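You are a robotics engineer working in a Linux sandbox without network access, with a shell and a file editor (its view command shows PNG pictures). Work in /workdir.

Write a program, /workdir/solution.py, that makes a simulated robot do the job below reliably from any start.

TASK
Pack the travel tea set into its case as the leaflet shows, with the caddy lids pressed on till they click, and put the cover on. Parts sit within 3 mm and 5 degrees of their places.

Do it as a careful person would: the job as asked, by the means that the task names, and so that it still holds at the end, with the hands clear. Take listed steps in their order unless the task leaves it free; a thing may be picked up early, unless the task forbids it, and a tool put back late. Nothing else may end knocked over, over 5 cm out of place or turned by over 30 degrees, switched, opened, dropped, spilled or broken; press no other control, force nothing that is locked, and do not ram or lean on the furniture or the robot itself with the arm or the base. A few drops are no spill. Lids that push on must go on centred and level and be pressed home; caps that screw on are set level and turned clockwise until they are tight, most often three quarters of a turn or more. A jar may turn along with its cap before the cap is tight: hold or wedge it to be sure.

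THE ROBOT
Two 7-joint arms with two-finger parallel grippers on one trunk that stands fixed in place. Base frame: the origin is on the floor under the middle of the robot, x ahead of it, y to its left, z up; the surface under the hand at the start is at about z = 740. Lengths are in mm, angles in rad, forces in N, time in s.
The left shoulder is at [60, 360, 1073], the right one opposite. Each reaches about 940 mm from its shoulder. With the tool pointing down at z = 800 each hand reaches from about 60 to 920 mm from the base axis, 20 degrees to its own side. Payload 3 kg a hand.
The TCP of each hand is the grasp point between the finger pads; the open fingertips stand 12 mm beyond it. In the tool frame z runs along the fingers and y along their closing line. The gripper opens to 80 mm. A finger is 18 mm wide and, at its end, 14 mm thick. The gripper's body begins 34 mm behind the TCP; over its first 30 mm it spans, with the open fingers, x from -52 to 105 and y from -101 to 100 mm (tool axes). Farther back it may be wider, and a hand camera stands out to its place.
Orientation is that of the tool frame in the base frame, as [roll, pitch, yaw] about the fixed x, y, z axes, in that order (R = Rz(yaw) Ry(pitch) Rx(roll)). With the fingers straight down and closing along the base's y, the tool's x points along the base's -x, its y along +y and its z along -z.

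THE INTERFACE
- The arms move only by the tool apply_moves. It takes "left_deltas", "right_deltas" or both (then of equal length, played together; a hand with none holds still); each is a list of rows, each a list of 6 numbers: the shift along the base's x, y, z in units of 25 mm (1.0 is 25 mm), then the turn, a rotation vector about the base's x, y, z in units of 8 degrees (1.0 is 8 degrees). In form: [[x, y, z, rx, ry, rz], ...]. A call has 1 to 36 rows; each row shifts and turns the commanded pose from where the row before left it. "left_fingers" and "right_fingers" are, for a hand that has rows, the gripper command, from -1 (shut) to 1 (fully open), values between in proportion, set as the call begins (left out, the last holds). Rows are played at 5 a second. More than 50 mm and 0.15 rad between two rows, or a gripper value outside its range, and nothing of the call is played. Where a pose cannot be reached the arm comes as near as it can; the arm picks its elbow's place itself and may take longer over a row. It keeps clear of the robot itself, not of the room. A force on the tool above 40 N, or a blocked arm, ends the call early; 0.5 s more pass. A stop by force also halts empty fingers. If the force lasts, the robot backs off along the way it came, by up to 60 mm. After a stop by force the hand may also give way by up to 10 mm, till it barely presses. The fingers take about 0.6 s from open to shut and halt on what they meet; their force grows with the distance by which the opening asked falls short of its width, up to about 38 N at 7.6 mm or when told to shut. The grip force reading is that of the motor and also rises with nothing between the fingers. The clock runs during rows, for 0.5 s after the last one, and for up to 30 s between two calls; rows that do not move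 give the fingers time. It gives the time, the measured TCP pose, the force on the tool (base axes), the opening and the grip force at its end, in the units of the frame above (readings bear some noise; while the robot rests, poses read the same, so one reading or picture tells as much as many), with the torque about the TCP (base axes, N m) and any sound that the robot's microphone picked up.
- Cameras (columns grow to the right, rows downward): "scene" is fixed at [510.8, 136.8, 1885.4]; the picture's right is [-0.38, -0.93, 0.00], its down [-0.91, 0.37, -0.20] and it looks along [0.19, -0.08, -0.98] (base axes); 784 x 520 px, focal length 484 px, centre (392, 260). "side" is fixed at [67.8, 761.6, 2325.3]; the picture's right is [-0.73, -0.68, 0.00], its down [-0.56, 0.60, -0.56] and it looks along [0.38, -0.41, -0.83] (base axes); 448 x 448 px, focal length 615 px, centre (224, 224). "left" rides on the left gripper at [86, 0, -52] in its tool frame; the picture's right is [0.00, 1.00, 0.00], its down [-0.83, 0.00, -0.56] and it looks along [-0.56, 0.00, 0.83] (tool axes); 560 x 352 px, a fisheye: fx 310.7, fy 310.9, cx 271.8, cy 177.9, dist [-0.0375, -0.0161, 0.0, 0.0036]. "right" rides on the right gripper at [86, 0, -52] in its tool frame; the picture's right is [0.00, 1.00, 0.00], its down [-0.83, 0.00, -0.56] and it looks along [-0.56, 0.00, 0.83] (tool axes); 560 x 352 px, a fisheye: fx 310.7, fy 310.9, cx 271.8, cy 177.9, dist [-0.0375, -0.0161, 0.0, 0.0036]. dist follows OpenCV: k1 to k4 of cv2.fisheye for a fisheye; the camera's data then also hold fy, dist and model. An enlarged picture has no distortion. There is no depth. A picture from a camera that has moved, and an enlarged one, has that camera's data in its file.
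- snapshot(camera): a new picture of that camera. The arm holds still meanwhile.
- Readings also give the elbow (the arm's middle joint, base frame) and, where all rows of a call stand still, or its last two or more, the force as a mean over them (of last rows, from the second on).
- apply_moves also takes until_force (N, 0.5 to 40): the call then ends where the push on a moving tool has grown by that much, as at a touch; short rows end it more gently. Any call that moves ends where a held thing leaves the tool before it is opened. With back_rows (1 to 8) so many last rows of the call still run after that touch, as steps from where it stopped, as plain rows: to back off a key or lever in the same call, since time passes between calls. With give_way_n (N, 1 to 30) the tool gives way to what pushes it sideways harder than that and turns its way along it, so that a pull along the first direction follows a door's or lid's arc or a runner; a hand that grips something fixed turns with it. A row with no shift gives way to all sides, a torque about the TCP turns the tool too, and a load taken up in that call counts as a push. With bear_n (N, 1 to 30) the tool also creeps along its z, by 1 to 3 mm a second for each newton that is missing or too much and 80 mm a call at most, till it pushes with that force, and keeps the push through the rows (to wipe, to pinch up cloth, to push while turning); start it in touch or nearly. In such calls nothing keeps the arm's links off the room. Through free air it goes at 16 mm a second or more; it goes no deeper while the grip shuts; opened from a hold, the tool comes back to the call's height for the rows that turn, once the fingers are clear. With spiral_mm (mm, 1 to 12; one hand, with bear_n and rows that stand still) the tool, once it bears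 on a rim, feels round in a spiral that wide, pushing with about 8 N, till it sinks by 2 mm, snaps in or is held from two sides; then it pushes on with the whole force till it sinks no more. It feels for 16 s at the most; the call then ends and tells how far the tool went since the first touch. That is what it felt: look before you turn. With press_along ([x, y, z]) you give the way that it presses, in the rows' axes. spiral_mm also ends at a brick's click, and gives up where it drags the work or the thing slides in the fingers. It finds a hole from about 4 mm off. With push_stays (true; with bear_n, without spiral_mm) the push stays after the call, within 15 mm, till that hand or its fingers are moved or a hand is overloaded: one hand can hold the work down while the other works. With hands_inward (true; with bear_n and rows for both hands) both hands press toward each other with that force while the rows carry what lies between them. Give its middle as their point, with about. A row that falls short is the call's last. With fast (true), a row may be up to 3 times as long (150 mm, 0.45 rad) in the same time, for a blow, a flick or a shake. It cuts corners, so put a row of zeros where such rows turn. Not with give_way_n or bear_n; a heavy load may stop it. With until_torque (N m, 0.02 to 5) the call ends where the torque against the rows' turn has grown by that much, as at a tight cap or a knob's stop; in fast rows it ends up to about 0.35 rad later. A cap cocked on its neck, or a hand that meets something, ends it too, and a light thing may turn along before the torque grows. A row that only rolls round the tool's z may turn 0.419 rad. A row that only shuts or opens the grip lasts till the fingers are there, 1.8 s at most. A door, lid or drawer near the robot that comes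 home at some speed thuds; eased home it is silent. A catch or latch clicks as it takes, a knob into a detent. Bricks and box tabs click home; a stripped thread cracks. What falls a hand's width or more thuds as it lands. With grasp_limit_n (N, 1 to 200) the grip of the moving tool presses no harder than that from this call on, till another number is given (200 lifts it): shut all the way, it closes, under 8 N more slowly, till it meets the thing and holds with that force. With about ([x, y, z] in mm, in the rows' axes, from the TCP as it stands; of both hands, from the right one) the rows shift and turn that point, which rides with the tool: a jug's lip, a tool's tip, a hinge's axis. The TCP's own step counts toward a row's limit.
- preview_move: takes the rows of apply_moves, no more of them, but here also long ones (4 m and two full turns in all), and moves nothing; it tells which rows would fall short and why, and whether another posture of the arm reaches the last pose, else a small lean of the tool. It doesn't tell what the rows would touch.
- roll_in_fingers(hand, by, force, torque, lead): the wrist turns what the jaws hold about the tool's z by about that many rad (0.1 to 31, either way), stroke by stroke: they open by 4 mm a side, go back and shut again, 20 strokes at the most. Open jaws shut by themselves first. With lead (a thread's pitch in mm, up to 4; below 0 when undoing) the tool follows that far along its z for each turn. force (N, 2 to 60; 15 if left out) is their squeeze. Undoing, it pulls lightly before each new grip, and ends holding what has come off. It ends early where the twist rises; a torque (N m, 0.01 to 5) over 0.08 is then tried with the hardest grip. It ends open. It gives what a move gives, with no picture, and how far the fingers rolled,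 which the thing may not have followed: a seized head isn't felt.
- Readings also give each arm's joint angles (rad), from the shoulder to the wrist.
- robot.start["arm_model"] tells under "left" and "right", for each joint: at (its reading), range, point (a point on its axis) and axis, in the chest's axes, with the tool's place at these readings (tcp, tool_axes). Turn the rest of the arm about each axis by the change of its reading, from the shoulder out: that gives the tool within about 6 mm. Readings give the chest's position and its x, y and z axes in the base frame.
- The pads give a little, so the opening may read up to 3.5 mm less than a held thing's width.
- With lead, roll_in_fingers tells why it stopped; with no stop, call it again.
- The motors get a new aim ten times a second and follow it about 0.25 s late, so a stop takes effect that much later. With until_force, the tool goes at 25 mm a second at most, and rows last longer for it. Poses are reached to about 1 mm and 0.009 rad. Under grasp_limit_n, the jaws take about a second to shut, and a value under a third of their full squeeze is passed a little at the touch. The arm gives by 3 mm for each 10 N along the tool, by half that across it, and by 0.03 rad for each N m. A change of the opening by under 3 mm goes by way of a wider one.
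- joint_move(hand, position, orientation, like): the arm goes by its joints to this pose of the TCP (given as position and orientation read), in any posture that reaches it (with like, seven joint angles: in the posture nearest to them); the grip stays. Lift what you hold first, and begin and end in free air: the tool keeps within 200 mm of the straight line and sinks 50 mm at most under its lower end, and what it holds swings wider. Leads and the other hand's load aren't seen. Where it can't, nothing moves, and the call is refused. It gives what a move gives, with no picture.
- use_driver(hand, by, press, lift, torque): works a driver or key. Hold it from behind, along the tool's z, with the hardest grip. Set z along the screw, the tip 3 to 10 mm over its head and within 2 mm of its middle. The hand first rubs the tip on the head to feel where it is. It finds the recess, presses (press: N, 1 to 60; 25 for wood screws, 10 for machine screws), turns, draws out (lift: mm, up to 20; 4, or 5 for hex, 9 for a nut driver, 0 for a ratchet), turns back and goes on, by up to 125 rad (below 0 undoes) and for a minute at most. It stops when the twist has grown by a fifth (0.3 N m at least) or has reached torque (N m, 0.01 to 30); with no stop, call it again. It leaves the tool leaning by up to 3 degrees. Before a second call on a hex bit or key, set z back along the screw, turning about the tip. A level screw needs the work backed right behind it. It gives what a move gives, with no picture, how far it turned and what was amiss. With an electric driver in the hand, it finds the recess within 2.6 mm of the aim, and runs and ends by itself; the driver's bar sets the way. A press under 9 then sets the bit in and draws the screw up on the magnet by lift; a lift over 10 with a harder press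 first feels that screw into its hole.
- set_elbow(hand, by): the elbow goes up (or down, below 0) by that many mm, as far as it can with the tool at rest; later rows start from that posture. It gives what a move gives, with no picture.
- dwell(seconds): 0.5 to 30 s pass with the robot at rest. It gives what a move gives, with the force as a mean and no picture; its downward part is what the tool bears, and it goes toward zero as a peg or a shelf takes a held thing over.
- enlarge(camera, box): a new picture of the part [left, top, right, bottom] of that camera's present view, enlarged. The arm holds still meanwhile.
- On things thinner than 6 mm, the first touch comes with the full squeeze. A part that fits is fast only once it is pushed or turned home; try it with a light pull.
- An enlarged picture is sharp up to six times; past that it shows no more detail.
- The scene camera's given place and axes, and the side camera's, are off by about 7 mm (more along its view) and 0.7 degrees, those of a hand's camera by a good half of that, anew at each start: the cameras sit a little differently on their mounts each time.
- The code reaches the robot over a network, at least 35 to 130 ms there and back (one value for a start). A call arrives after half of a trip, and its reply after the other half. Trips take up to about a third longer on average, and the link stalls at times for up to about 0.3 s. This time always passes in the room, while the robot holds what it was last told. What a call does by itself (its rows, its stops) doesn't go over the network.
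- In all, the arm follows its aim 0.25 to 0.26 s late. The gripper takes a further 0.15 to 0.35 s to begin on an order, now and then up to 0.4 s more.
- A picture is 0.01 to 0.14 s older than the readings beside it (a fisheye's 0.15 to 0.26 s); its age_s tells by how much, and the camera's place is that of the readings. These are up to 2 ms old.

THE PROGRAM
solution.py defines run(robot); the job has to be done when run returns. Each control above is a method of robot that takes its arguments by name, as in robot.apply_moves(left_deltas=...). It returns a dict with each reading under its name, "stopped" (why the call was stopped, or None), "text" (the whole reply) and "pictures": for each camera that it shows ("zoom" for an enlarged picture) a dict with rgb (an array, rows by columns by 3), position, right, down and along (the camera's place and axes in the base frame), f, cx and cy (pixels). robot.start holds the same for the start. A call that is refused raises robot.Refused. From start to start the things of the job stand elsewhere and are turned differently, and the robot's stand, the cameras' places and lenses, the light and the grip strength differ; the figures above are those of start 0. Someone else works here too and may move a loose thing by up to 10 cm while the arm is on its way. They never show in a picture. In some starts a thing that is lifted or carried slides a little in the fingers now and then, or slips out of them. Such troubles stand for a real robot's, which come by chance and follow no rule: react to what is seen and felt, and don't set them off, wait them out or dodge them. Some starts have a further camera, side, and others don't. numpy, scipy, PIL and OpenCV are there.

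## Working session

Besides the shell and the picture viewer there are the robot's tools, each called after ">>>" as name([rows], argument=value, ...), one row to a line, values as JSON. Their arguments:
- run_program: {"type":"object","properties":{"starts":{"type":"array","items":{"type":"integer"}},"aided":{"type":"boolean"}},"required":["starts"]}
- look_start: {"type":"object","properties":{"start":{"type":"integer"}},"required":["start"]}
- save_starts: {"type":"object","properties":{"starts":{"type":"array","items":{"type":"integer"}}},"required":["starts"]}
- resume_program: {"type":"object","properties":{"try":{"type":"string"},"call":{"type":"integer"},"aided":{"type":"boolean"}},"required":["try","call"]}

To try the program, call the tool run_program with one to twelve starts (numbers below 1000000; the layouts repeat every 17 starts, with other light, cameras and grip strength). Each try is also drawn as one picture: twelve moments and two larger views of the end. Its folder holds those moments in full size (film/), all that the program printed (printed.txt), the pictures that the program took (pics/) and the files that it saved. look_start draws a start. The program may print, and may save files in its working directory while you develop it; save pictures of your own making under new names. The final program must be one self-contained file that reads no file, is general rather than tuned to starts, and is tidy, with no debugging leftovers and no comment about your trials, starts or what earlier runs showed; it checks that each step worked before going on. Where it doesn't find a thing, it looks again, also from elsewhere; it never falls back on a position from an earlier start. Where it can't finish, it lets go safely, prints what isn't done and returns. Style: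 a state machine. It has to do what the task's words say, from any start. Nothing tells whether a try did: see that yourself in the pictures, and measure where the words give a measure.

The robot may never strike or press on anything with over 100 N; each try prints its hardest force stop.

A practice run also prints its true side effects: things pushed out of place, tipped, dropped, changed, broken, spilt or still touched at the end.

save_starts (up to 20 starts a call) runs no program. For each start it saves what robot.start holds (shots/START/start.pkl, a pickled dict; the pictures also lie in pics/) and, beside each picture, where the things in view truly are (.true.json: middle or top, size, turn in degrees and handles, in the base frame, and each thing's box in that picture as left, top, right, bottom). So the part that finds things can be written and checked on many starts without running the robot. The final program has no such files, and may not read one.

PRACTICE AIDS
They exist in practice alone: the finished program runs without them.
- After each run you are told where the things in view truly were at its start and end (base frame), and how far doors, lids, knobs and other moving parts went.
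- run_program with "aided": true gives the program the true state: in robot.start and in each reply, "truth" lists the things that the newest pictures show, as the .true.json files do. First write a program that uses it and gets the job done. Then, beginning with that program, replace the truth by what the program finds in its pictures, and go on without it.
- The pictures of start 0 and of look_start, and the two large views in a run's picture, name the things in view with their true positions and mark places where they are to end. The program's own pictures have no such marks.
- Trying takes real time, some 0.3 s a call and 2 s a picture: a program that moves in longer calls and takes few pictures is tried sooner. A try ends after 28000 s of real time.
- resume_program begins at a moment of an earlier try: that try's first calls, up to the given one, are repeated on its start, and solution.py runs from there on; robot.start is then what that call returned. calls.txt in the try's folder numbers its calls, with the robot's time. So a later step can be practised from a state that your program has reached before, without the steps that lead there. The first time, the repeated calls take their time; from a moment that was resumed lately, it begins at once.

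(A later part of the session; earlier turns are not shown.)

>>> run_program(starts=[100,101,102,103,104,105,106,107,108,109,110,111])

```text
start 100: the program ran to its end; ended at 767 s after 415 calls; force stops 0; side effects: none; picture: runs/025_start100/film.png
truly, at the start (base frame, mm): tea case middle [787.0, -63.0, 758.0], turned -93.0 degrees; small teapot middle [935.0, -316.0, 765.0], turned -72.0 degrees; tall infuser middle [902.0, -451.0, 761.0], turned -57.0 degrees; small teapot lid middle [830.0, -270.0, 753.0], turned -92.0 degrees; tea pitcher middle [826.0, -363.0, 769.0], turned -93.0 degrees; shallow strainer middle [820.0, -469.0, 753.0], turned -79.0 degrees; tasting cup middle [631.0, 36.0, 756.0], turned -87.0 degrees; tasting cup middle [645.0, 201.0, 756.0], turned -118.0 degrees; tasting cup middle [670.0, 294.0, 756.0], turned -99.0 degrees; tasting cup middle [740.0, 143.0, 756.0], turned -73.0 degrees; tasting cup middle [753.0, 234.0, 756.0], turned -70.0 degrees; tasting cup middle [745.0, 318.0, 756.0], turned -82.0 degrees; red tea caddy middle [729.0, -273.0, 769.0], turned -98.0 degrees; blue tea caddy middle [739.0, -355.0, 769.0], turned -99.0 degrees; tea scoop middle [687.0, -433.0, 749.0], turned 15.0 degrees; case cover middle [913.0, 241.0, 799.0], turned -89.0 degrees
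truly, at the end (base frame, mm): tea case middle [787.0, -64.0, 758.0], turned -94.0 degrees; small teapot middle [843.0, 1.0, 783.0], turned -94.0 degrees; tall infuser middle [842.0, -1.0, 795.0], turned -26.0 degrees; small teapot lid middle [841.0, 0.0, 824.0], turned -103.0 degrees; tea pitcher middle [837.0, -100.0, 787.0], turned -92.0 degrees; shallow strainer middle [837.0, -100.0, 811.0], turned -51.0 degrees; tasting cup middle [736.0, 37.0, 774.0], turned -82.0 degrees; tasting cup middle [729.0, -94.0, 774.0], turned -136.0 degrees; tasting cup middle [737.0, 38.0, 783.0], turned -117.0 degrees; tasting cup middle [733.0, -30.0, 774.0], turned -91.0 degrees; tasting cup middle [730.0, -95.0, 783.0], turned -112.0 degrees; tasting cup middle [733.0, -31.0, 783.0], turned -108.0 degrees; red tea caddy middle [830.0, -170.0, 787.0], turned -92.0 degrees; blue tea caddy middle [731.0, -164.0, 787.0], turned -79.0 degrees; tea scoop middle [784.0, -33.0, 778.0], turned 86.0 degrees; case cover middle [786.0, -63.0, 825.0], turned -94.0 degrees

start 101: the program ran to its end; ended at 1055 s after 533 calls; force stops 1, the hardest at 40 N; side effects: none; picture: runs/025_start101/film.png
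truly, at the start (base frame, mm): tea case middle [784.0, -54.0, 758.0], turned -94.0 degrees; small teapot middle [930.0, -287.0, 765.0], turned -66.0 degrees; tall infuser middle [917.0, -418.0, 761.0], turned -52.0 degrees; small teapot lid middle [813.0, -246.0, 753.0], turned -93.0 degrees; tea pitcher middle [812.0, -335.0, 769.0], turned -93.0 degrees; shallow strainer middle [830.0, -481.0, 753.0], turned -80.0 degrees; tasting cup middle [630.0, 118.0, 756.0], turned -88.0 degrees; tasting cup middle [674.0, 244.0, 756.0], turned -111.0 degrees; tasting cup middle [680.0, 331.0, 756.0], turned -89.0 degrees; tasting cup middle [703.0, 149.0, 756.0], turned -88.0 degrees; tasting cup middle [777.0, 172.0, 756.0], turned -95.0 degrees; tasting cup middle [762.0, 334.0, 756.0], turned -97.0 degrees; red tea caddy middle [732.0, -264.0, 769.0], turned -106.0 degrees; blue tea caddy middle [714.0, -338.0, 769.0], turned -90.0 degrees; tea scoop middle [686.0, -456.0, 749.0], turned -12.0 degrees; case cover middle [919.0, 260.0, 799.0], turned -90.0 degrees
truly, at the end (base frame, mm): tea case middle [784.0, -54.0, 758.0], turned -94.0 degrees; small teapot middle [840.0, 8.0, 783.0], turned -93.0 degrees; tall infuser middle [839.0, 9.0, 795.0], turned -36.0 degrees; small teapot lid middle [838.0, 9.0, 824.0], turned -112.0 degrees; tea pitcher middle [832.0, -90.0, 787.0], turned -92.0 degrees; shallow strainer middle [833.0, -89.0, 811.0], turned -54.0 degrees; tasting cup middle [735.0, 49.0, 774.0], turned -92.0 degrees; tasting cup middle [725.0, -84.0, 774.0], turned -137.0 degrees; tasting cup middle [730.0, -19.0, 783.0], turned -116.0 degrees; tasting cup middle [731.0, -19.0, 774.0], turned -96.0 degrees; tasting cup middle [724.0, -84.0, 783.0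], turned -145.0 degrees; tasting cup middle [734.0, 48.0, 783.0], turned -124.0 degrees; red tea caddy middle [827.0, -161.0, 787.0], turned -103.0 degrees; blue tea caddy middle [727.0, -154.0, 787.0], turned -73.0 degrees; tea scoop middle [781.0, -24.0, 778.0], turned -94.0 degrees; case cover middle [921.0, 258.0, 799.0], turned -90.0 degrees

start 102: the program ran to its end; ended at 1568 s after 648 calls; force stops 0; side effects: none; picture: runs/025_start102/film.png
truly, at the start (base frame, mm): tea case middle [787.0, -55.0, 758.0], turned -91.0 degrees; small teapot middle [946.0, -303.0, 765.0], turned -47.0 degrees; tall infuser middle [937.0, -440.0, 761.0], turned -89.0 degrees; small teapot lid middle [812.0, -280.0, 753.0], turned -81.0 degrees; tea pitcher middle [818.0, -369.0, 769.0], turned -96.0 degrees; shallow strainer middle [794.0, -505.0, 753.0], turned -85.0 degrees; tasting cup middle [675.0, 156.0, 756.0], turned -106.0 degrees; tasting cup middle [667.0, 232.0, 756.0], turned -91.0 degrees; tasting cup middle [637.0, 335.0, 756.0], turned -119.0 degrees; tasting cup middle [771.0, 141.0, 756.0], turned -77.0 degrees; tasting cup middle [748.0, 249.0, 756.0], turned -73.0 degrees; tasting cup middle [757.0, 343.0, 756.0], turned -92.0 degrees; red tea caddy middle [637.0, -174.0, 769.0], turned -100.0 degrees; blue tea caddy middle [736.0, -296.0, 769.0], turned -114.0 degrees; tea scoop middle [682.0, -457.0, 749.0], turned 1.0 degrees; case cover middle [925.0, 250.0, 799.0], turned -90.0 degrees
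truly, at the end (base frame, mm): tea case middle [786.0, -57.0, 758.0], turned -91.0 degrees; small teapot middle [836.0, 9.0, 783.0], turned -92.0 degrees; tall infuser middle [836.0, 8.0, 795.0], turned -83.0 degrees; small teapot lid middle [837.0, 9.0, 824.0], turned -98.0 degrees; tea pitcher middle [835.0, -92.0, 787.0], turned -91.0 degrees; shallow strainer middle [836.0, -91.0, 811.0], turned -56.0 degrees; tasting cup middle [731.0, 43.0, 774.0], turned -114.0 degrees; tasting cup middle [731.0, -23.0, 774.0], turned -122.0 degrees; tasting cup middle [731.0, -24.0, 783.0], turned -150.0 degrees; tasting cup middle [730.0, -91.0, 783.0], turned -108.0 degrees; tasting cup middle [730.0, -90.0, 774.0], turned -142.0 degrees; tasting cup middle [731.0, 42.0, 783.0], turned -116.0 degrees; red tea caddy middle [835.0, -161.0, 787.0], turned -107.0 degrees; blue tea caddy middle [735.0, -159.0, 787.0], turned -78.0 degrees; tea scoop middle [782.0, -27.0, 778.0], turned 89.0 degrees; case cover middle [786.0, -57.0, 825.0], turned -91.0 degrees

start 103: the program ran to its end; ended at 671 s after 353 calls; force stops 0; side effects: none; picture: runs/025_start103/film.png
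truly, at the start (base frame, mm): tea case middle [741.0, -70.0, 758.0], turned -90.0 degrees; small teapot middle [919.0, -213.0, 765.0], turned -64.0 degrees; tall infuser middle [903.0, -364.0, 761.0], turned -86.0 degrees; small teapot lid middle [825.0, -264.0, 753.0], turned -88.0 degrees; tea pitcher middle [821.0, -372.0, 769.0], turned -81.0 degrees; shallow strainer middle [884.0, -478.0, 753.0], turned -62.0 degrees; tasting cup middle [635.0, 171.0, 756.0], turned -90.0 degrees; tasting cup middle [663.0, 257.0, 756.0], turned -77.0 degrees; tasting cup middle [643.0, 348.0, 756.0], turned -111.0 degrees; tasting cup middle [753.0, 157.0, 756.0], turned -102.0 degrees; tasting cup middle [759.0, 231.0, 756.0], turned -95.0 degrees; tasting cup middle [761.0, 363.0, 756.0], turned -102.0 degrees; red tea caddy middle [743.0, -265.0, 769.0], turned -102.0 degrees; blue tea caddy middle [719.0, -330.0, 769.0], turned -86.0 degrees; tea scoop middle [732.0, -446.0, 749.0], turned 14.0 degrees; case cover middle [918.0, 298.0, 799.0], turned -92.0 degrees
truly, at the end (base frame, mm): tea case middle [741.0, -70.0, 758.0], turned -90.0 degrees; small teapot middle [790.0, -3.0, 783.0], turned -91.0 degrees; tall infuser middle [791.0, -4.0, 795.0], turned -56.0 degrees; small teapot lid middle [791.0, -5.0, 824.0], turned -73.0 degrees; tea pitcher middle [791.0, -104.0, 787.0], turned -87.0 degrees; shallow strainer middle [791.0, -103.0, 811.0], turned -33.0 degrees; tasting cup middle [686.0, 28.0, 774.0], turned -98.0 degrees; tasting cup middle [685.0, -102.0, 774.0], turned -108.0 degrees; tasting cup middle [685.0, 27.0, 783.0], turned -141.0 degrees; tasting cup middle [685.0, -37.0, 774.0], turned -117.0 degrees; tasting cup middle [685.0, -104.0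, 783.0], turned -124.0 degrees; tasting cup middle [684.0, -36.0, 783.0], turned -155.0 degrees; red tea caddy middle [792.0, -173.0, 787.0], turned -94.0 degrees; blue tea caddy middle [691.0, -171.0, 787.0], turned -71.0 degrees; tea scoop middle [737.0, -40.0, 778.0], turned 90.0 degrees; case cover middle [740.0, -69.0, 825.0], turned -90.0 degrees

start 104: the program ran to its end; ended at 734 s after 357 calls; force stops 0; side effects: none; picture: runs/025_start104/film.png
truly, at the start (base frame, mm): tea case middle [770.0, -52.0, 758.0], turned -88.0 degrees; small teapot middle [939.0, -234.0, 765.0], turned -77.0 degrees; tall infuser middle [904.0, -394.0, 761.0], turned -112.0 degrees; small teapot lid middle [827.0, -248.0, 753.0], turned -79.0 degrees; tea pitcher middle [806.0, -341.0, 769.0], turned -95.0 degrees; shallow strainer middle [823.0, -443.0, 753.0], turned -78.0 degrees; tasting cup middle [640.0, 170.0, 756.0], turned -96.0 degrees; tasting cup middle [677.0, 242.0, 756.0], turned -93.0 degrees; tasting cup middle [675.0, 338.0, 756.0], turned -105.0 degrees; tasting cup middle [761.0, 174.0, 756.0], turned -80.0 degrees; tasting cup middle [765.0, 255.0, 756.0], turned -89.0 degrees; tasting cup middle [753.0, 327.0, 756.0], turned -93.0 degrees; red tea caddy middle [717.0, -264.0, 769.0], turned -105.0 degrees; blue tea caddy middle [717.0, -356.0, 769.0], turned -93.0 degrees; tea scoop middle [705.0, -460.0, 749.0], turned 23.0 degrees; case cover middle [912.0, 264.0, 799.0], turned -89.0 degrees
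truly, at the end (base frame, mm): tea case middle [770.0, -52.0, 758.0], turned -88.0 degrees; small teapot middle [820.0, 15.0, 783.0], turned -89.0 degrees; tall infuser middle [819.0, 15.0, 795.0], turned -80.0 degrees; small teapot lid middle [819.0, 15.0, 824.0], turned -85.0 degrees; tea pitcher middle [822.0, -84.0, 787.0], turned -89.0 degrees; shallow strainer middle [822.0, -85.0, 811.0], turned -53.0 degrees; tasting cup middle [712.0, 44.0, 774.0], turned -102.0 degrees; tasting cup middle [715.0, -23.0, 774.0], turned -114.0 degrees; tasting cup middle [715.0, -23.0, 783.0], turned -133.0 degrees; tasting cup middle [716.0, -86.0, 774.0], turned -177.0 degrees; tasting cup middle [715.0, -87.0, 783.0], turned -133.0 degrees; tasting cup middle [711.0, 44.0, 783.0], turned -113.0 degrees; red tea caddy middle [824.0, -155.0, 787.0], turned -96.0 degrees; blue tea caddy middle [723.0, -157.0, 787.0], turned -76.0 degrees; tea scoop middle [765.0, -23.0, 778.0], turned 92.0 degrees; case cover middle [770.0, -53.0, 825.0], turned -88.0 degrees

start 105: the program ran to its end; ended at 656 s after 349 calls; force stops 0; side effects: none; picture: runs/025_start105/film.png
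truly, at the start (base frame, mm): tea case middle [768.0, -65.0, 758.0], turned -96.0 degrees; small teapot middle [955.0, -315.0, 765.0], turned -55.0 degrees; tall infuser middle [913.0, -472.0, 761.0], turned -73.0 degrees; small teapot lid middle [847.0, -285.0, 753.0], turned -96.0 degrees; tea pitcher middle [809.0, -369.0, 769.0], turned -107.0 degrees; shallow strainer middle [833.0, -465.0, 753.0], turned -88.0 degrees; tasting cup middle [652.0, 139.0, 756.0], turned -110.0 degrees; tasting cup middle [659.0, 250.0, 756.0], turned -91.0 degrees; tasting cup middle [672.0, 333.0, 756.0], turned -104.0 degrees; tasting cup middle [743.0, 160.0, 756.0], turned -85.0 degrees; tasting cup middle [760.0, 237.0, 756.0], turned -87.0 degrees; tasting cup middle [756.0, 328.0, 756.0], turned -110.0 degrees; red tea caddy middle [733.0, -258.0, 769.0], turned -98.0 degrees; blue tea caddy middle [730.0, -345.0, 769.0], turned -90.0 degrees; tea scoop middle [657.0, -444.0, 749.0], turned 19.0 degrees; case cover middle [925.0, 250.0, 799.0], turned -90.0 degrees
truly, at the end (base frame, mm): tea case middle [768.0, -65.0, 758.0], turned -96.0 degrees; small teapot middle [825.0, -4.0, 783.0], turned -97.0 degrees; tall infuser middle [826.0, -4.0, 795.0], turned -42.0 degrees; small teapot lid middle [825.0, -4.0, 824.0], turned -95.0 degrees; tea pitcher middle [814.0, -104.0, 787.0], turned -95.0 degrees; shallow strainer middle [814.0, -103.0, 811.0], turned -65.0 degrees; tasting cup middle [724.0, 39.0, 774.0], turned -117.0 degrees; tasting cup middle [710.0, -92.0, 774.0], turned -119.0 degrees; tasting cup middle [716.0, -27.0, 783.0], turned -133.0 degrees; tasting cup middle [716.0, -27.0, 774.0], turned -100.0 degrees; tasting cup middle [710.0, -93.0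, 783.0], turned -124.0 degrees; tasting cup middle [725.0, 39.0, 783.0], turned -132.0 degrees; red tea caddy middle [807.0, -172.0, 787.0], turned -89.0 degrees; blue tea caddy middle [708.0, -162.0, 787.0], turned -73.0 degrees; tea scoop middle [766.0, -34.0, 778.0], turned 84.0 degrees; case cover middle [767.0, -66.0, 825.0], turned -96.0 degrees

start 106: the program ran to its end; ended at 651 s after 352 calls; force stops 0; side effects: none; picture: runs/025_start106/film.png
truly, at the start (base frame, mm): tea case middle [785.0, -56.0, 758.0], turned -86.0 degrees; small teapot middle [922.0, -284.0, 765.0], turned -73.0 degrees; tall infuser middle [911.0, -405.0, 761.0], turned -117.0 degrees; small teapot lid middle [721.0, -254.0, 753.0], turned -77.0 degrees; tea pitcher middle [797.0, -353.0, 769.0], turned -95.0 degrees; shallow strainer middle [817.0, -497.0, 753.0], turned -61.0 degrees; tasting cup middle [628.0, 98.0, 756.0], turned -93.0 degrees; tasting cup middle [687.0, 192.0, 756.0], turned -84.0 degrees; tasting cup middle [675.0, 303.0, 756.0], turned -86.0 degrees; tasting cup middle [767.0, 167.0, 756.0], turned -97.0 degrees; tasting cup middle [771.0, 262.0, 756.0], turned -86.0 degrees; tasting cup middle [753.0, 353.0, 756.0], turned -76.0 degrees; red tea caddy middle [638.0, -214.0, 769.0], turned -100.0 degrees; blue tea caddy middle [716.0, -367.0, 769.0], turned -95.0 degrees; tea scoop middle [694.0, -484.0, 749.0], turned -9.0 degrees; case cover middle [925.0, 250.0, 799.0], turned -90.0 degrees
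truly, at the end (base frame, mm): tea case middle [785.0, -56.0, 758.0], turned -86.0 degrees; small teapot middle [831.0, 15.0, 783.0], turned -85.0 degrees; tall infuser middle [832.0, 14.0, 795.0], turned -86.0 degrees; small teapot lid middle [832.0, 14.0, 824.0], turned -111.0 degrees; tea pitcher middle [837.0, -87.0, 787.0], turned -87.0 degrees; shallow strainer middle [838.0, -87.0, 811.0], turned -34.0 degrees; tasting cup middle [723.0, 37.0, 774.0], turned -96.0 degrees; tasting cup middle [727.0, -28.0, 774.0], turned -96.0 degrees; tasting cup middle [722.0, 38.0, 783.0], turned -104.0 degrees; tasting cup middle [733.0, -94.0, 774.0], turned -176.0 degrees; tasting cup middle [732.0, -94.0, 783.0], turned -120.0 degrees; tasting cup middle [728.0, -28.0, 783.0], turned -109.0 degrees; red tea caddy middle [844.0, -155.0, 787.0], turned -104.0 degrees; blue tea caddy middle [744.0, -162.0, 787.0], turned -76.0 degrees; tea scoop middle [779.0, -27.0, 778.0], turned -86.0 degrees; case cover middle [784.0, -55.0, 825.0], turned -86.0 degrees

start 107: the program ran to its end; ended at 772 s after 385 calls; force stops 0; side effects: none; picture: runs/025_start107/film.png
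truly, at the start (base frame, mm): tea case middle [771.0, -59.0, 758.0], turned -82.0 degrees; small teapot middle [950.0, -256.0, 765.0], turned -72.0 degrees; tall infuser middle [945.0, -415.0, 761.0], turned -71.0 degrees; small teapot lid middle [796.0, -273.0, 753.0], turned -89.0 degrees; tea pitcher middle [833.0, -365.0, 769.0], turned -111.0 degrees; shallow strainer middle [819.0, -460.0, 753.0], turned -61.0 degrees; tasting cup middle [640.0, 171.0, 756.0], turned -98.0 degrees; tasting cup middle [701.0, 247.0, 756.0], turned -87.0 degrees; tasting cup middle [626.0, 365.0, 756.0], turned -83.0 degrees; tasting cup middle [748.0, 167.0, 756.0], turned -106.0 degrees; tasting cup middle [771.0, 246.0, 756.0], turned -90.0 degrees; tasting cup middle [740.0, 346.0, 756.0], turned -65.0 degrees; red tea caddy middle [710.0, -275.0, 769.0], turned -90.0 degrees; blue tea caddy middle [744.0, -362.0, 769.0], turned -106.0 degrees; tea scoop middle [680.0, -469.0, 749.0], turned -21.0 degrees; case cover middle [912.0, 259.0, 799.0], turned -89.0 degrees
truly, at the end (base frame, mm): tea case middle [771.0, -59.0, 758.0], turned -82.0 degrees; small teapot middle [812.0, 14.0, 783.0], turned -83.0 degrees; tall infuser middle [811.0, 13.0, 795.0], turned -86.0 degrees; small teapot lid middle [812.0, 13.0, 824.0], turned -89.0 degrees; tea pitcher middle [824.0, -87.0, 787.0], turned -86.0 degrees; shallow strainer middle [825.0, -87.0, 811.0], turned -38.0 degrees; tasting cup middle [702.0, 31.0, 774.0], turned -104.0 degrees; tasting cup middle [712.0, -36.0, 774.0], turned -109.0 degrees; tasting cup middle [711.0, -35.0, 783.0], turned -112.0 degrees; tasting cup middle [719.0, -101.0, 783.0], turned -129.0 degrees; tasting cup middle [720.0, -100.0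, 774.0], turned 165.0 degrees; tasting cup middle [703.0, 30.0, 783.0], turned -95.0 degrees; red tea caddy middle [834.0, -154.0, 787.0], turned -82.0 degrees; blue tea caddy middle [735.0, -169.0, 787.0], turned -90.0 degrees; tea scoop middle [763.0, -30.0, 778.0], turned 98.0 degrees; case cover middle [771.0, -60.0, 825.0], turned -82.0 degrees

start 108: the program ran to its end; ended at 783 s after 410 calls; force stops 0; side effects: none; picture: runs/025_start108/film.png
truly, at the start (base frame, mm): tea case middle [752.0, -69.0, 758.0], turned -95.0 degrees; small teapot middle [911.0, -231.0, 765.0], turned -95.0 degrees; tall infuser middle [920.0, -341.0, 761.0], turned -87.0 degrees; small teapot lid middle [827.0, -272.0, 753.0], turned -82.0 degrees; tea pitcher middle [815.0, -349.0, 769.0], turned -93.0 degrees; shallow strainer middle [872.0, -440.0, 753.0], turned -80.0 degrees; tasting cup middle [699.0, 165.0, 756.0], turned -87.0 degrees; tasting cup middle [647.0, 246.0, 756.0], turned -98.0 degrees; tasting cup middle [682.0, 332.0, 756.0], turned -74.0 degrees; tasting cup middle [780.0, 134.0, 756.0], turned -89.0 degrees; tasting cup middle [763.0, 243.0, 756.0], turned -87.0 degrees; tasting cup middle [767.0, 361.0, 756.0], turned -87.0 degrees; red tea caddy middle [753.0, -277.0, 769.0], turned -87.0 degrees; blue tea caddy middle [724.0, -368.0, 769.0], turned -102.0 degrees; tea scoop middle [663.0, -473.0, 749.0], turned 33.0 degrees; case cover middle [925.0, 250.0, 799.0], turned -90.0 degrees
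truly, at the end (base frame, mm): tea case middle [752.0, -70.0, 758.0], turned -94.0 degrees; small teapot middle [807.0, -7.0, 783.0], turned -93.0 degrees; tall infuser middle [808.0, -8.0, 795.0], turned -57.0 degrees; small teapot lid middle [808.0, -7.0, 824.0], turned -79.0 degrees; tea pitcher middle [799.0, -108.0, 787.0], turned -94.0 degrees; shallow strainer middle [799.0, -108.0, 811.0], turned -53.0 degrees; tasting cup middle [703.0, 32.0, 774.0], turned -99.0 degrees; tasting cup middle [698.0, -34.0, 774.0], turned -110.0 degrees; tasting cup middle [704.0, 31.0, 783.0], turned -101.0 degrees; tasting cup middle [694.0, -100.0, 783.0], turned -139.0 degrees; tasting cup middle [694.0, -99.0, 774.0], turned 170.0 degrees; tasting cup middle [698.0, -34.0, 783.0], turned -121.0 degrees; red tea caddy middle [794.0, -176.0, 787.0], turned -77.0 degrees; blue tea caddy middle [694.0, -170.0, 787.0], turned -82.0 degrees; tea scoop middle [749.0, -38.0, 778.0], turned 85.0 degrees; case cover middle [751.0, -70.0, 825.0], turned -94.0 degrees

start 109: the program ran to its end; ended at 653 s after 255 calls; force stops 0; side effects: none; picture: runs/025_start109/film.png
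truly, at the start (base frame, mm): tea case middle [774.0, -58.0, 758.0], turned -98.0 degrees; small teapot middle [922.0, -302.0, 765.0], turned -82.0 degrees; tall infuser middle [941.0, -447.0, 761.0], turned -124.0 degrees; small teapot lid middle [837.0, -279.0, 753.0], turned -95.0 degrees; tea pitcher middle [813.0, -371.0, 769.0], turned -107.0 degrees; shallow strainer middle [833.0, -469.0, 753.0], turned -112.0 degrees; tasting cup middle [661.0, 155.0, 756.0], turned -81.0 degrees; tasting cup middle [667.0, 241.0, 756.0], turned -78.0 degrees; tasting cup middle [634.0, 348.0, 756.0], turned -74.0 degrees; tasting cup middle [744.0, 161.0, 756.0], turned -100.0 degrees; tasting cup middle [771.0, 242.0, 756.0], turned -87.0 degrees; tasting cup middle [756.0, 354.0, 756.0], turned -82.0 degrees; red tea caddy middle [622.0, -191.0, 769.0], turned -85.0 degrees; blue tea caddy middle [758.0, -297.0, 769.0], turned -79.0 degrees; tea scoop middle [678.0, -452.0, 749.0], turned 9.0 degrees; case cover middle [918.0, 271.0, 799.0], turned -90.0 degrees
truly, at the end (base frame, mm): tea case middle [849.0, -72.0, 758.0], turned -87.0 degrees; small teapot middle [922.0, -302.0, 765.0], turned -82.0 degrees; tall infuser middle [941.0, -447.0, 761.0], turned -124.0 degrees; small teapot lid middle [837.0, -279.0, 753.0], turned -95.0 degrees; tea pitcher middle [813.0, -371.0, 769.0], turned -107.0 degrees; shallow strainer middle [833.0, -469.0, 753.0], turned -112.0 degrees; tasting cup middle [661.0, 155.0, 756.0], turned -81.0 degrees; tasting cup middle [667.0, 241.0, 756.0], turned -78.0 degrees; tasting cup middle [634.0, 348.0, 756.0], turned -74.0 degrees; tasting cup middle [744.0, 161.0, 756.0], turned -100.0 degrees; tasting cup middle [771.0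, 242.0, 756.0], turned -87.0 degrees; tasting cup middle [756.0, 354.0, 756.0], turned -82.0 degrees; red tea caddy middle [622.0, -191.0, 769.0], turned -85.0 degrees; blue tea caddy middle [758.0, -297.0, 769.0], turned -79.0 degrees; tea scoop middle [678.0, -452.0, 749.0], turned 9.0 degrees; case cover middle [918.0, 271.0, 799.0], turned -90.0 degrees

start 110: the program ran to its end; ended at 660 s after 336 calls; force stops 0; side effects: none; picture: runs/025_start110/film.png
truly, at the start (base frame, mm): tea case middle [715.0, -61.0, 758.0], turned -86.0 degrees; small teapot middle [929.0, -281.0, 765.0], turned -74.0 degrees; tall infuser middle [939.0, -466.0, 761.0], turned -116.0 degrees; small teapot lid middle [813.0, -254.0, 753.0], turned -90.0 degrees; tea pitcher middle [817.0, -346.0, 769.0], turned -75.0 degrees; shallow strainer middle [838.0, -444.0, 753.0], turned -106.0 degrees; tasting cup middle [647.0, 145.0, 756.0], turned -89.0 degrees; tasting cup middle [675.0, 244.0, 756.0], turned -78.0 degrees; tasting cup middle [630.0, 350.0, 756.0], turned -100.0 degrees; tasting cup middle [731.0, 156.0, 756.0], turned -79.0 degrees; tasting cup middle [752.0, 242.0, 756.0], turned -90.0 degrees; tasting cup middle [733.0, 335.0, 756.0], turned -106.0 degrees; red tea caddy middle [739.0, -282.0, 769.0], turned -98.0 degrees; blue tea caddy middle [744.0, -387.0, 769.0], turned -89.0 degrees; tea scoop middle [681.0, -474.0, 749.0], turned 38.0 degrees; case cover middle [912.0, 257.0, 799.0], turned -89.0 degrees
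truly, at the end (base frame, mm): tea case middle [715.0, -61.0, 758.0], turned -86.0 degrees; small teapot middle [761.0, 8.0, 783.0], turned -86.0 degrees; tall infuser middle [760.0, 8.0, 795.0], turned -143.0 degrees; small teapot lid middle [760.0, 8.0, 824.0], turned -72.0 degrees; tea pitcher middle [767.0, -92.0, 787.0], turned -85.0 degrees; shallow strainer middle [766.0, -92.0, 811.0], turned -80.0 degrees; tasting cup middle [658.0, -33.0, 774.0], turned -100.0 degrees; tasting cup middle [662.0, -98.0, 774.0], turned -127.0 degrees; tasting cup middle [656.0, -33.0, 783.0], turned -134.0 degrees; tasting cup middle [652.0, 34.0, 774.0], turned -90.0 degrees; tasting cup middle [662.0, -99.0, 783.0], turned -140.0 degrees; tasting cup middle [652.0, 33.0, 783.0], turned -132.0 degrees; red tea caddy middle [773.0, -160.0, 787.0], turned -87.0 degrees; blue tea caddy middle [672.0, -167.0, 787.0], turned -70.0 degrees; tea scoop middle [707.0, -33.0, 778.0], turned 94.0 degrees; case cover middle [714.0, -62.0, 825.0], turned -86.0 degrees

start 111: the program ran to its end; ended at 677 s after 336 calls; force stops 0; side effects: none; picture: runs/025_start111/film.png
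truly, at the start (base frame, mm): tea case middle [751.0, -62.0, 758.0], turned -84.0 degrees; small teapot middle [923.0, -284.0, 765.0], turned -101.0 degrees; tall infuser middle [920.0, -443.0, 761.0], turned -74.0 degrees; small teapot lid middle [825.0, -260.0, 753.0], turned -76.0 degrees; tea pitcher middle [814.0, -380.0, 769.0], turned -104.0 degrees; shallow strainer middle [809.0, -501.0, 753.0], turned -78.0 degrees; tasting cup middle [671.0, 146.0, 756.0], turned -75.0 degrees; tasting cup middle [645.0, 231.0, 756.0], turned -73.0 degrees; tasting cup middle [696.0, 330.0, 756.0], turned -76.0 degrees; tasting cup middle [765.0, 162.0, 756.0], turned -93.0 degrees; tasting cup middle [727.0, 246.0, 756.0], turned -88.0 degrees; tasting cup middle [778.0, 373.0, 756.0], turned -99.0 degrees; red tea caddy middle [748.0, -275.0, 769.0], turned -89.0 degrees; blue tea caddy middle [723.0, -363.0, 769.0], turned -83.0 degrees; tea scoop middle [670.0, -459.0, 749.0], turned -20.0 degrees; case cover middle [925.0, 250.0, 799.0], turned -90.0 degrees
truly, at the end (base frame, mm): tea case middle [751.0, -62.0, 758.0], turned -84.0 degrees; small teapot middle [795.0, 10.0, 783.0], turned -84.0 degrees; tall infuser middle [795.0, 10.0, 795.0], turned -38.0 degrees; small teapot lid middle [796.0, 9.0, 824.0], turned -63.0 degrees; tea pitcher middle [804.0, -91.0, 787.0], turned -83.0 degrees; shallow strainer middle [804.0, -91.0, 811.0], turned -50.0 degrees; tasting cup middle [686.0, 30.0, 774.0], turned -85.0 degrees; tasting cup middle [698.0, -100.0, 774.0], turned -106.0 degrees; tasting cup middle [692.0, -35.0, 783.0], turned -108.0 degrees; tasting cup middle [692.0, -37.0, 774.0], turned -117.0 degrees; tasting cup middle [685.0, 30.0, 783.0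], turned -105.0 degrees; tasting cup middle [698.0, -101.0, 783.0], turned -138.0 degrees; red tea caddy middle [812.0, -160.0, 787.0], turned -83.0 degrees; blue tea caddy middle [711.0, -169.0, 787.0], turned -62.0 degrees; tea scoop middle [743.0, -33.0, 778.0], turned 96.0 degrees; case cover middle [750.0, -63.0, 825.0], turned -84.0 degrees
```

```bash
cd /workdir; sort -n tmp/mem.txt | tail -1; ls runs/025_start101 | grep -vE "^[fpse][0-9]" ; for s in 100 101 102 103 104 105 106 107 108 109 110 111; do echo "== $s"; grep -E "^## (calib|survey|locate|choose|approach|grasp|tug|drag|push|carry|seat|release|press|verify|inspect|recover|put_back|finish|spiral|Not|The)|CORRECT|FOUND|Error|LOCATED" runs/025_start$s/log.txt | cut -c1-150 | uniq -c | head -30; done
```

```text
2185
calls.txt
film
film.png
log.txt
pics
printed.txt
solution.py
start.pkl
texts.txt
truth.txt
== 100
      1 ## spiral
      1 ## teapot [-2.5 -0.   0. ] 0.0 1.0 m0.82 CORRECT
      1 ## inspect True ['scoop 0.34', 'upper cup 0.43', 'upper cup 0.96', 'upper cup 0.23', 'lid of th 0.30', 'lid of th 0.43', 'strainer 0.57', 'teapot li 0
      1 ## spiral
      1 ## cover [-2.5  4.6  0. ] 0.0 -179.8 m0.78 CORRECT
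      1 ## The tea set is packed and the cover is on.
== 101
      1 ## spiral
      1 ## approach: the cup is not where it was
      1   FOUND e072_cup site[711.5 185.2 756.3] -> [711.4 185.5 756.5] lean0 m0.69 cpu7
      1   LOCATED missing [] odd []
      1 ## pitcher [ 0.8 -0.6  0. ] 0.0 8.8 m0.88 CORRECT
      1 ## inspect True ['scoop 0.27', 'upper cup 0.56', 'upper cup 0.32', 'upper cup 0.65', 'lid of th 0.18', 'lid of th 0.22', 'strainer 0.84', 'teapot li 0
      2 ## seat: the cover met something over its place
      1   FOUND cover [921.2 258.5 794.3] yaw89.5 lean0.2 m0.92
      1   LOCATED missing [] odd []
      1 ## inspect True ['scoop 0.23', 'upper cup 0.58', 'upper cup 0.33', 'upper cup 0.70', 'lid of th 0.16', 'lid of th 0.21', 'strainer 0.85', 'teapot li 0
      2 ## seat: the cover met something over its place
      1   FOUND cover [920.8 257.8 794.3] yaw89.9 lean0.2 m0.93
      1   LOCATED missing [] odd []
      1 ## inspect True ['scoop 0.26', 'upper cup 0.60', 'upper cup 0.36', 'upper cup 0.69', 'lid of th 0.16', 'lid of th 0.21', 'strainer 0.85', 'teapot li 0
      2 ## seat: the cover met something over its place
      1   FOUND cover [921.6 258.9 794.2] yaw90.1 lean0.1 m0.93
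      1   LOCATED missing [] odd []
      1 ## inspect True ['scoop 0.21', 'upper cup 0.56', 'upper cup 0.31', 'upper cup 0.65', 'lid of th 0.16', 'lid of th 0.23', 'strainer 0.87', 'teapot li 0
      1 ## seat: the cover met something over its place
      1   FOUND cover [922.1 257.8 794.3] yaw90.0 lean0.2 m0.93
      1   LOCATED missing [] odd []
      1 ## inspect True ['scoop 0.27', 'upper cup 0.60', 'upper cup 0.33', 'upper cup 0.70', 'lid of th 0.16', 'lid of th 0.20', 'strainer 0.85', 'teapot li 0
      1 ## Not done: cover
== 102
      9 ## calibrate: the right camera's views of the case do not agree
      1 ## spiral
      1 ## lid of the blue caddy [-3.2 -1.3 -3. ] 1.0 120.1 m0.82 CORRECT
      2 ## seat: the caddy lid met something over its place
      1   FOUND e442_caddy_lid site[ 723.9 -173.2  780.1] -> [ 733.4 -160.6  814.9] lean1 m0.64 cpu8
      1   LOCATED missing [] odd [('caddy lid', array([ 733.5, -160.5,  807.7]), 1)]
      1 ## lid of the blue caddy [-2.6 -1.  -2.5] 0.6 -7.5 m0.77 CORRECT
      1 ## lid of the red caddy [-2.3  1.7 -2.2] 4.6 75.1 m0.68 CORRECT
      1 ## seat: the teapot stopped 18 mm short of its place
      1 ## release: the right arm stopped in row 1 (right hand): the arm was blocked (forearm on something outside); the commanded pose is now the measured on
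      1   FOUND e558_teapot site[ 862.7 -333.4  765.2] -> [ 861.5 -333.9  765.1] lean0 m0.61 cpu20
      1   LOCATED missing [] odd []
      1 ## inspect True ['scoop 0.18', 'upper cup 0.18', 'upper cup 0.17', 'upper cup 0.55', 'lid of th 0.48', 'lid of th 0.33', 'strainer 0.47', 'teapot li 0
      1 ## Not done: blue caddy
== 103
      1 ## inspect True ['scoop 0.34', 'upper cup 0.46', 'upper cup 0.86', 'upper cup 0.03', 'lid of th 0.48', 'lid of th 0.32', 'strainer 0.41', 'teapot li 0
      1 ## The tea set is packed and the cover is on.
== 104
      1 ## carry: the right arm stopped in row 8 (right hand): the held thing left the tool; the commanded pose is now the measured one
      1   FOUND e233_pitcher site[ 810.5 -346.   769.1] -> [ 810.4 -345.9  769.2] lean0 m0.85 cpu16
      1   LOCATED missing [] odd []
      1 ## approach: the pitcher is not where it was
      1   FOUND e251_pitcher site[ 756.  -318.3  769.1] -> [ 755.9 -318.3  769.3] lean0 m0.80 cpu16
      1   LOCATED missing [] odd []
      1 ## inspect True ['scoop 0.38', 'upper cup 0.13', 'upper cup 0.46', 'upper cup 0.21', 'lid of th 0.10', 'lid of th 0.52', 'strainer 0.16', 'teapot li 0
      1 ## The tea set is packed and the cover is on.
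== 105
      1 ## inspect True ['scoop 0.20', 'upper cup 0.59', 'upper cup 0.18', 'upper cup 0.56', 'lid of th 0.48', 'lid of th 0.69', 'strainer 0.32', 'teapot li 0
      1 ## The tea set is packed and the cover is on.
== 106
      1   LOCATED missing [] odd []
      1 ## inspect True ['scoop 0.42', 'upper cup 0.17', 'upper cup 0.51', 'upper cup 0.08', 'lid of th 0.44', 'lid of th 0.38', 'strainer 0.42', 'teapot li 0
      1 ## The tea set is packed and the cover is on.
== 107
      1 ## calibrate: the right camera's views of the case do not agree
      1 ## inspect True ['scoop 0.27', 'upper cup 0.39', 'upper cup 0.21', 'upper cup 0.36', 'lid of th 0.39', 'lid of th 0.66', 'strainer 0.38', 'teapot li 0
      1 ## The tea set is packed and the cover is on.
== 108
      1   LOCATED missing [] odd []
      1 ## spiral
      1 ## approach: the cup is not where it was
      1   FOUND e103_cup site[631.2 192.1 756.3] -> [631.5 192.5 756.2] lean0 m0.81 cpu7
      1   FOUND e109_caddy_lid site[723.8  38.8 780.3] -> None cpu9
      1   LOCATED missing [] odd []
      1 ## inspect True ['scoop 0.39', 'upper cup 0.57', 'upper cup 0.30', 'upper cup 0.47', 'lid of th 0.38', 'lid of th 0.63', 'strainer 0.42', 'teapot li 0
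      1 ## carry: the right arm did not get where it was sent
      1 ## The tea set is packed and the cover is on.
== 109
      1 ## calibrate: the cork is not where it was seen
     13 ## calibrate: the left arm did not get where it was sent
      1 ## recover: the left arm did not get where it was sent
      2 ## calibrate: the left arm did not get where it was sent
      1 ## Not done: scoop, lower cup 1, lower cup 2, lower cup 3, upper cup 1, upper cup 2, upper cup 3, blue caddy, red caddy, lid of the blue caddy, lid of
== 110
      1 ## inspect True ['scoop 0.35', 'upper cup 0.05', 'upper cup 0.22', 'upper cup 0.20', 'lid of th 0.40', 'lid of th 0.41', 'strainer 0.41', 'teapot li 0
      1 ## The tea set is packed and the cover is on.
== 111
      1 ## approach: the pitcher is not where it was
      1   FOUND e228_pitcher site[ 778.5 -334.5  769.3] -> [ 778.8 -334.   769.4] lean0 m0.78 cpu17
      1   LOCATED missing [] odd []
      1 ## inspect True ['scoop 0.11', 'upper cup 0.10', 'upper cup 0.17', 'upper cup 0.14', 'lid of th 0.25', 'lid of th 0.39', 'strainer 0.14', 'teapot li 0
      1 ## The tea set is packed and the cover is on.
```

```bash
cd /workdir && cat runs/025_start100/printed.txt; ls runs/025_start100/film runs/025_start100/pics | head -30; tail -3 runs/025_start100/calls.txt | cut -c1-300; ls dev; grep -n -A14 "^CARRY cover" runs/025_start101/log.txt | head -50 | cut -c1-230
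```

```text
runs/025_start100/film:
00_0s.png
01_27s.png
02_66s.png
03_119s.png
04_152s.png
05_197s.png
06_264s.png
07_328s.png
08_408s.png
09_514s.png
10_637s.png
11_767s.png

runs/025_start100/pics:
000_left.json
000_left.png
000_right.json
000_right.png
000_scene.json
000_scene.png
000_side.json
000_side.png
003_scene.json
003_scene.png
006_zoom.json
006_zoom.png
008_zoom.json
008_zoom.png
011_zoom.json
413 759.0 s enlarge
414 762.7 s apply_moves
415 767.2 s apply_moves
calib0.py
calib1.py
calib2.py
chk_posture.py
col.py
drop.py
drv1.py
drv2.py
drv3.py
drv4.py
drv5.py
drv6.py
drv7.py
drv8.py
drvR.py
fk0.py
fv.py
lg.sh
lib.py
mont.py
p1.py
probe_lib.py
rect.py
rect2.py
st.py
sv.py
t1.py
t10.py
t11.py
t12.py
t2.py
t3.py
t4.py
t5.py
t6.py
t7.py
t8.py
t9.py
tune.py
vis0.py
wrap.py
779:CARRY cover
780-  c414 t746.3 l n28 d[-135.4 -314.   104.7] -> [782.7 -53.3 959. ] ytl[-94.5   0.1  24.1] F[ 0.3 -0.2 -4.1] w11.3 g39.7   
781-    TEXT stops so far: 1, the hardest at 40 N
782-  c415 t749.5 r n13 d[216.8 219.6   2.6] -> [ 626.2 -212.4 1034.4] ytl[ 45.1 -14.8   0.2] F[ 0.5  0.  -0.6] w80.2 g0.0 {'right_fingers': 1.0}  
783-    TEXT stops so far: 1, the hardest at 40 N
784-  f112_carry_cover c416 ok=True m0.75 at[786.  -52.7 846. ] yaw85.77 lean0.4 moved[1.2 0.3 0. ] [-0. -0.  0.]
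785-  f113_carry_case c416 ok=True m0.65 at[779.9 -58.  740.3] yaw-94.03 lean0.0 moved[-3.6 -3.7 -0. ] [ 0. -0.  0.]
786-SEAT cover
787-  c417 t754.5 l n8 d[ -5.3  -5.5 -76.6] -> [776.9 -58.5 889. ] ytl[-94.3   0.4  24. ] F[ 0.6 -1.  -2.3] w11.3 g40.0 {'until_force': 8.0} STOP row 8 (left hand): the force on the tool changed by as much as wa 
788-## seat: the cover met something over its place
789-RECOVER cover
790:CARRY cover
791-  c418 t758.0 l n13 d[ 0.6 -0.1 68.9] -> [778.5 -58.4 956.7] ytl[-94.1   0.1  23.7] F[ 0.6 -0.2 -3.9] w11.3 g40.7   
792-    TEXT stops so far: 1, the hardest at 40 N
793-  f114_carry_cover c419 ok=True m0.79 at[781.3 -57.7 844.4] yaw86.21 lean0.4 moved[0.4 0.3 0.7] [ 0.2 -0.4  0.1]
794-  f115_carry_case c419 ok=True m0.72 at[779.7 -57.8 740.3] yaw-93.99 lean0.0 moved[-0.1  0.2  0. ] [ 0. -0.  0.]
795-SEAT cover
796-  c420 t763.0 l n8 d[ -0.8   0.1 -75. ] -> [778.  -58.1 888.9] ytl[-94.2   0.1  23.9] F[-0.5 -0.4 -2.6] w11.3 g40.0 {'until_force': 8.0} STOP row 8 (left hand): the force on the tool changed by as much as wa 
797-## seat: the cover met something over its place
798-RECOVER cover
799-PUT_BACK cover
800-  c421 t769.5 l n29 d[139.8 317.4 -10.6] -> [917.6 260.  878.3] ytl[-90.6   0.6  23.6] F[ 0.  -0.3 -4.6] w11.3 g40.4   
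801-    TEXT stops so far: 1, the hardest at 40 N
802-  c422 t772.0 l n9 d[  0.2  -0.7 -29. ] -> [918.6 258.4 853.1] ytl[-91.    0.1  24. ] F[ 0.8 -1.  -2.8] w11.3 g40.5 {'until_force': 6.0} STOP row 9 (left hand): the force on the tool changed by as much as wa 
803-  c423 t773.8 l n4 d[0. 0. 0.] -> [918.6 258.5 853.1] ytl[-91.    0.1  24. ] F[0.1 0.2 0.1] w32.6 g0.1 {'left_fingers': -0.19999999999999996}  
804-    TEXT stops so far: 1, the hardest at 40 N
--
850:CARRY cover
851-  c445 t828.4 l n28 d[-136.6 -313.3  104.9] -> [781.7 -55.8 957.8] ytl[-93.7  -0.3  24.3] F[-0.3 -0.5 -3.8] w11.4 g39.9   
852-    TEXT stops so far: 1, the hardest at 40 N
853-  c446 t831.7 r n13 d[216.1 219.1   1.8] -> [ 627.8 -211.2 1036.7] ytl[ 44.9 -14.9   0.2] F[ 0.5 -0.4 -0.3] w80.2 g0.1 {'right_fingers': 1.0}  
854-    TEXT stops so far: 1, the hardest at 40 N
855-  f127_carry_cover c447 ok=True m0.79 at[784.5 -55.2 845.7] yaw86.48 lean0.2 moved[1.8 0.2 0.7] [ 0.1 -0.1  0.3]
856-  f128_carry_case c447 ok=True m0.64 at[780.2 -57.8 740.3] yaw-94.03 lean0.0 moved[-3.4 -3.4 -0. ] [ 0. -0.  0.]
857-SEAT cover
858-  c448 t836.7 l n8 d[ -3.9  -2.6 -76.3] -> [778.8 -58.6 888.6] ytl[-94.2  -0.1  24.5] F[-0.2  0.1 -2.5] w11.4 g39.8 {'until_force': 8.0} STOP row 8 (left hand): the force on the tool changed by as much as wa 
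859-## seat: the cover met something over its place
860-RECOVER cover
861:CARRY cover
862-  c449 t840.2 l n13 d[-1.   0.3 68.3] -> [778.8 -59.2 956.7] ytl[-94.2  -0.4  24.1] F[ 0.2  0.1 -4.7] w11.4 g40.0   
863-    TEXT stops so far: 1, the hardest at 40 N
864-  f129_carry_cover c450 ok=True m0.79 at[780.7 -59.  844.6] yaw86.06 lean0.2 moved[-0.4  0.  -0.2] [-0.  -0.   0.2]
865-  f130_carry_case c450 ok=True m0.69 at[779.9 -57.5 740.3] yaw-93.99 lean0.0 moved[-0.3  0.3 -0. ] [ 0. -0.  0.]
866-SEAT cover
867-  c451 t845.1 l n8 d[ -0.8   1.2 -75.3] -> [777.3 -58.  888.6] ytl[-94.2  -0.4  24.3] F[ 0.5  0.4 -2.8] w11.4 g40.3 {'until_force': 8.0} STOP row 8 (left hand): the force on the tool changed by as much as wa 
868-## seat: the cover met something over its place
869-RECOVER cover
870-PUT_BACK cover
871-  c452 t851.6 l n29 d[142.1 316.6 -10.6] -> [921.6 259.3 879.6] ytl[-90.6  -0.1  24.4] F[ 0.4 -0.2 -4.6] w11.4 g40.4   
872-    TEXT stops so far: 1, the hardest at 40 N
```

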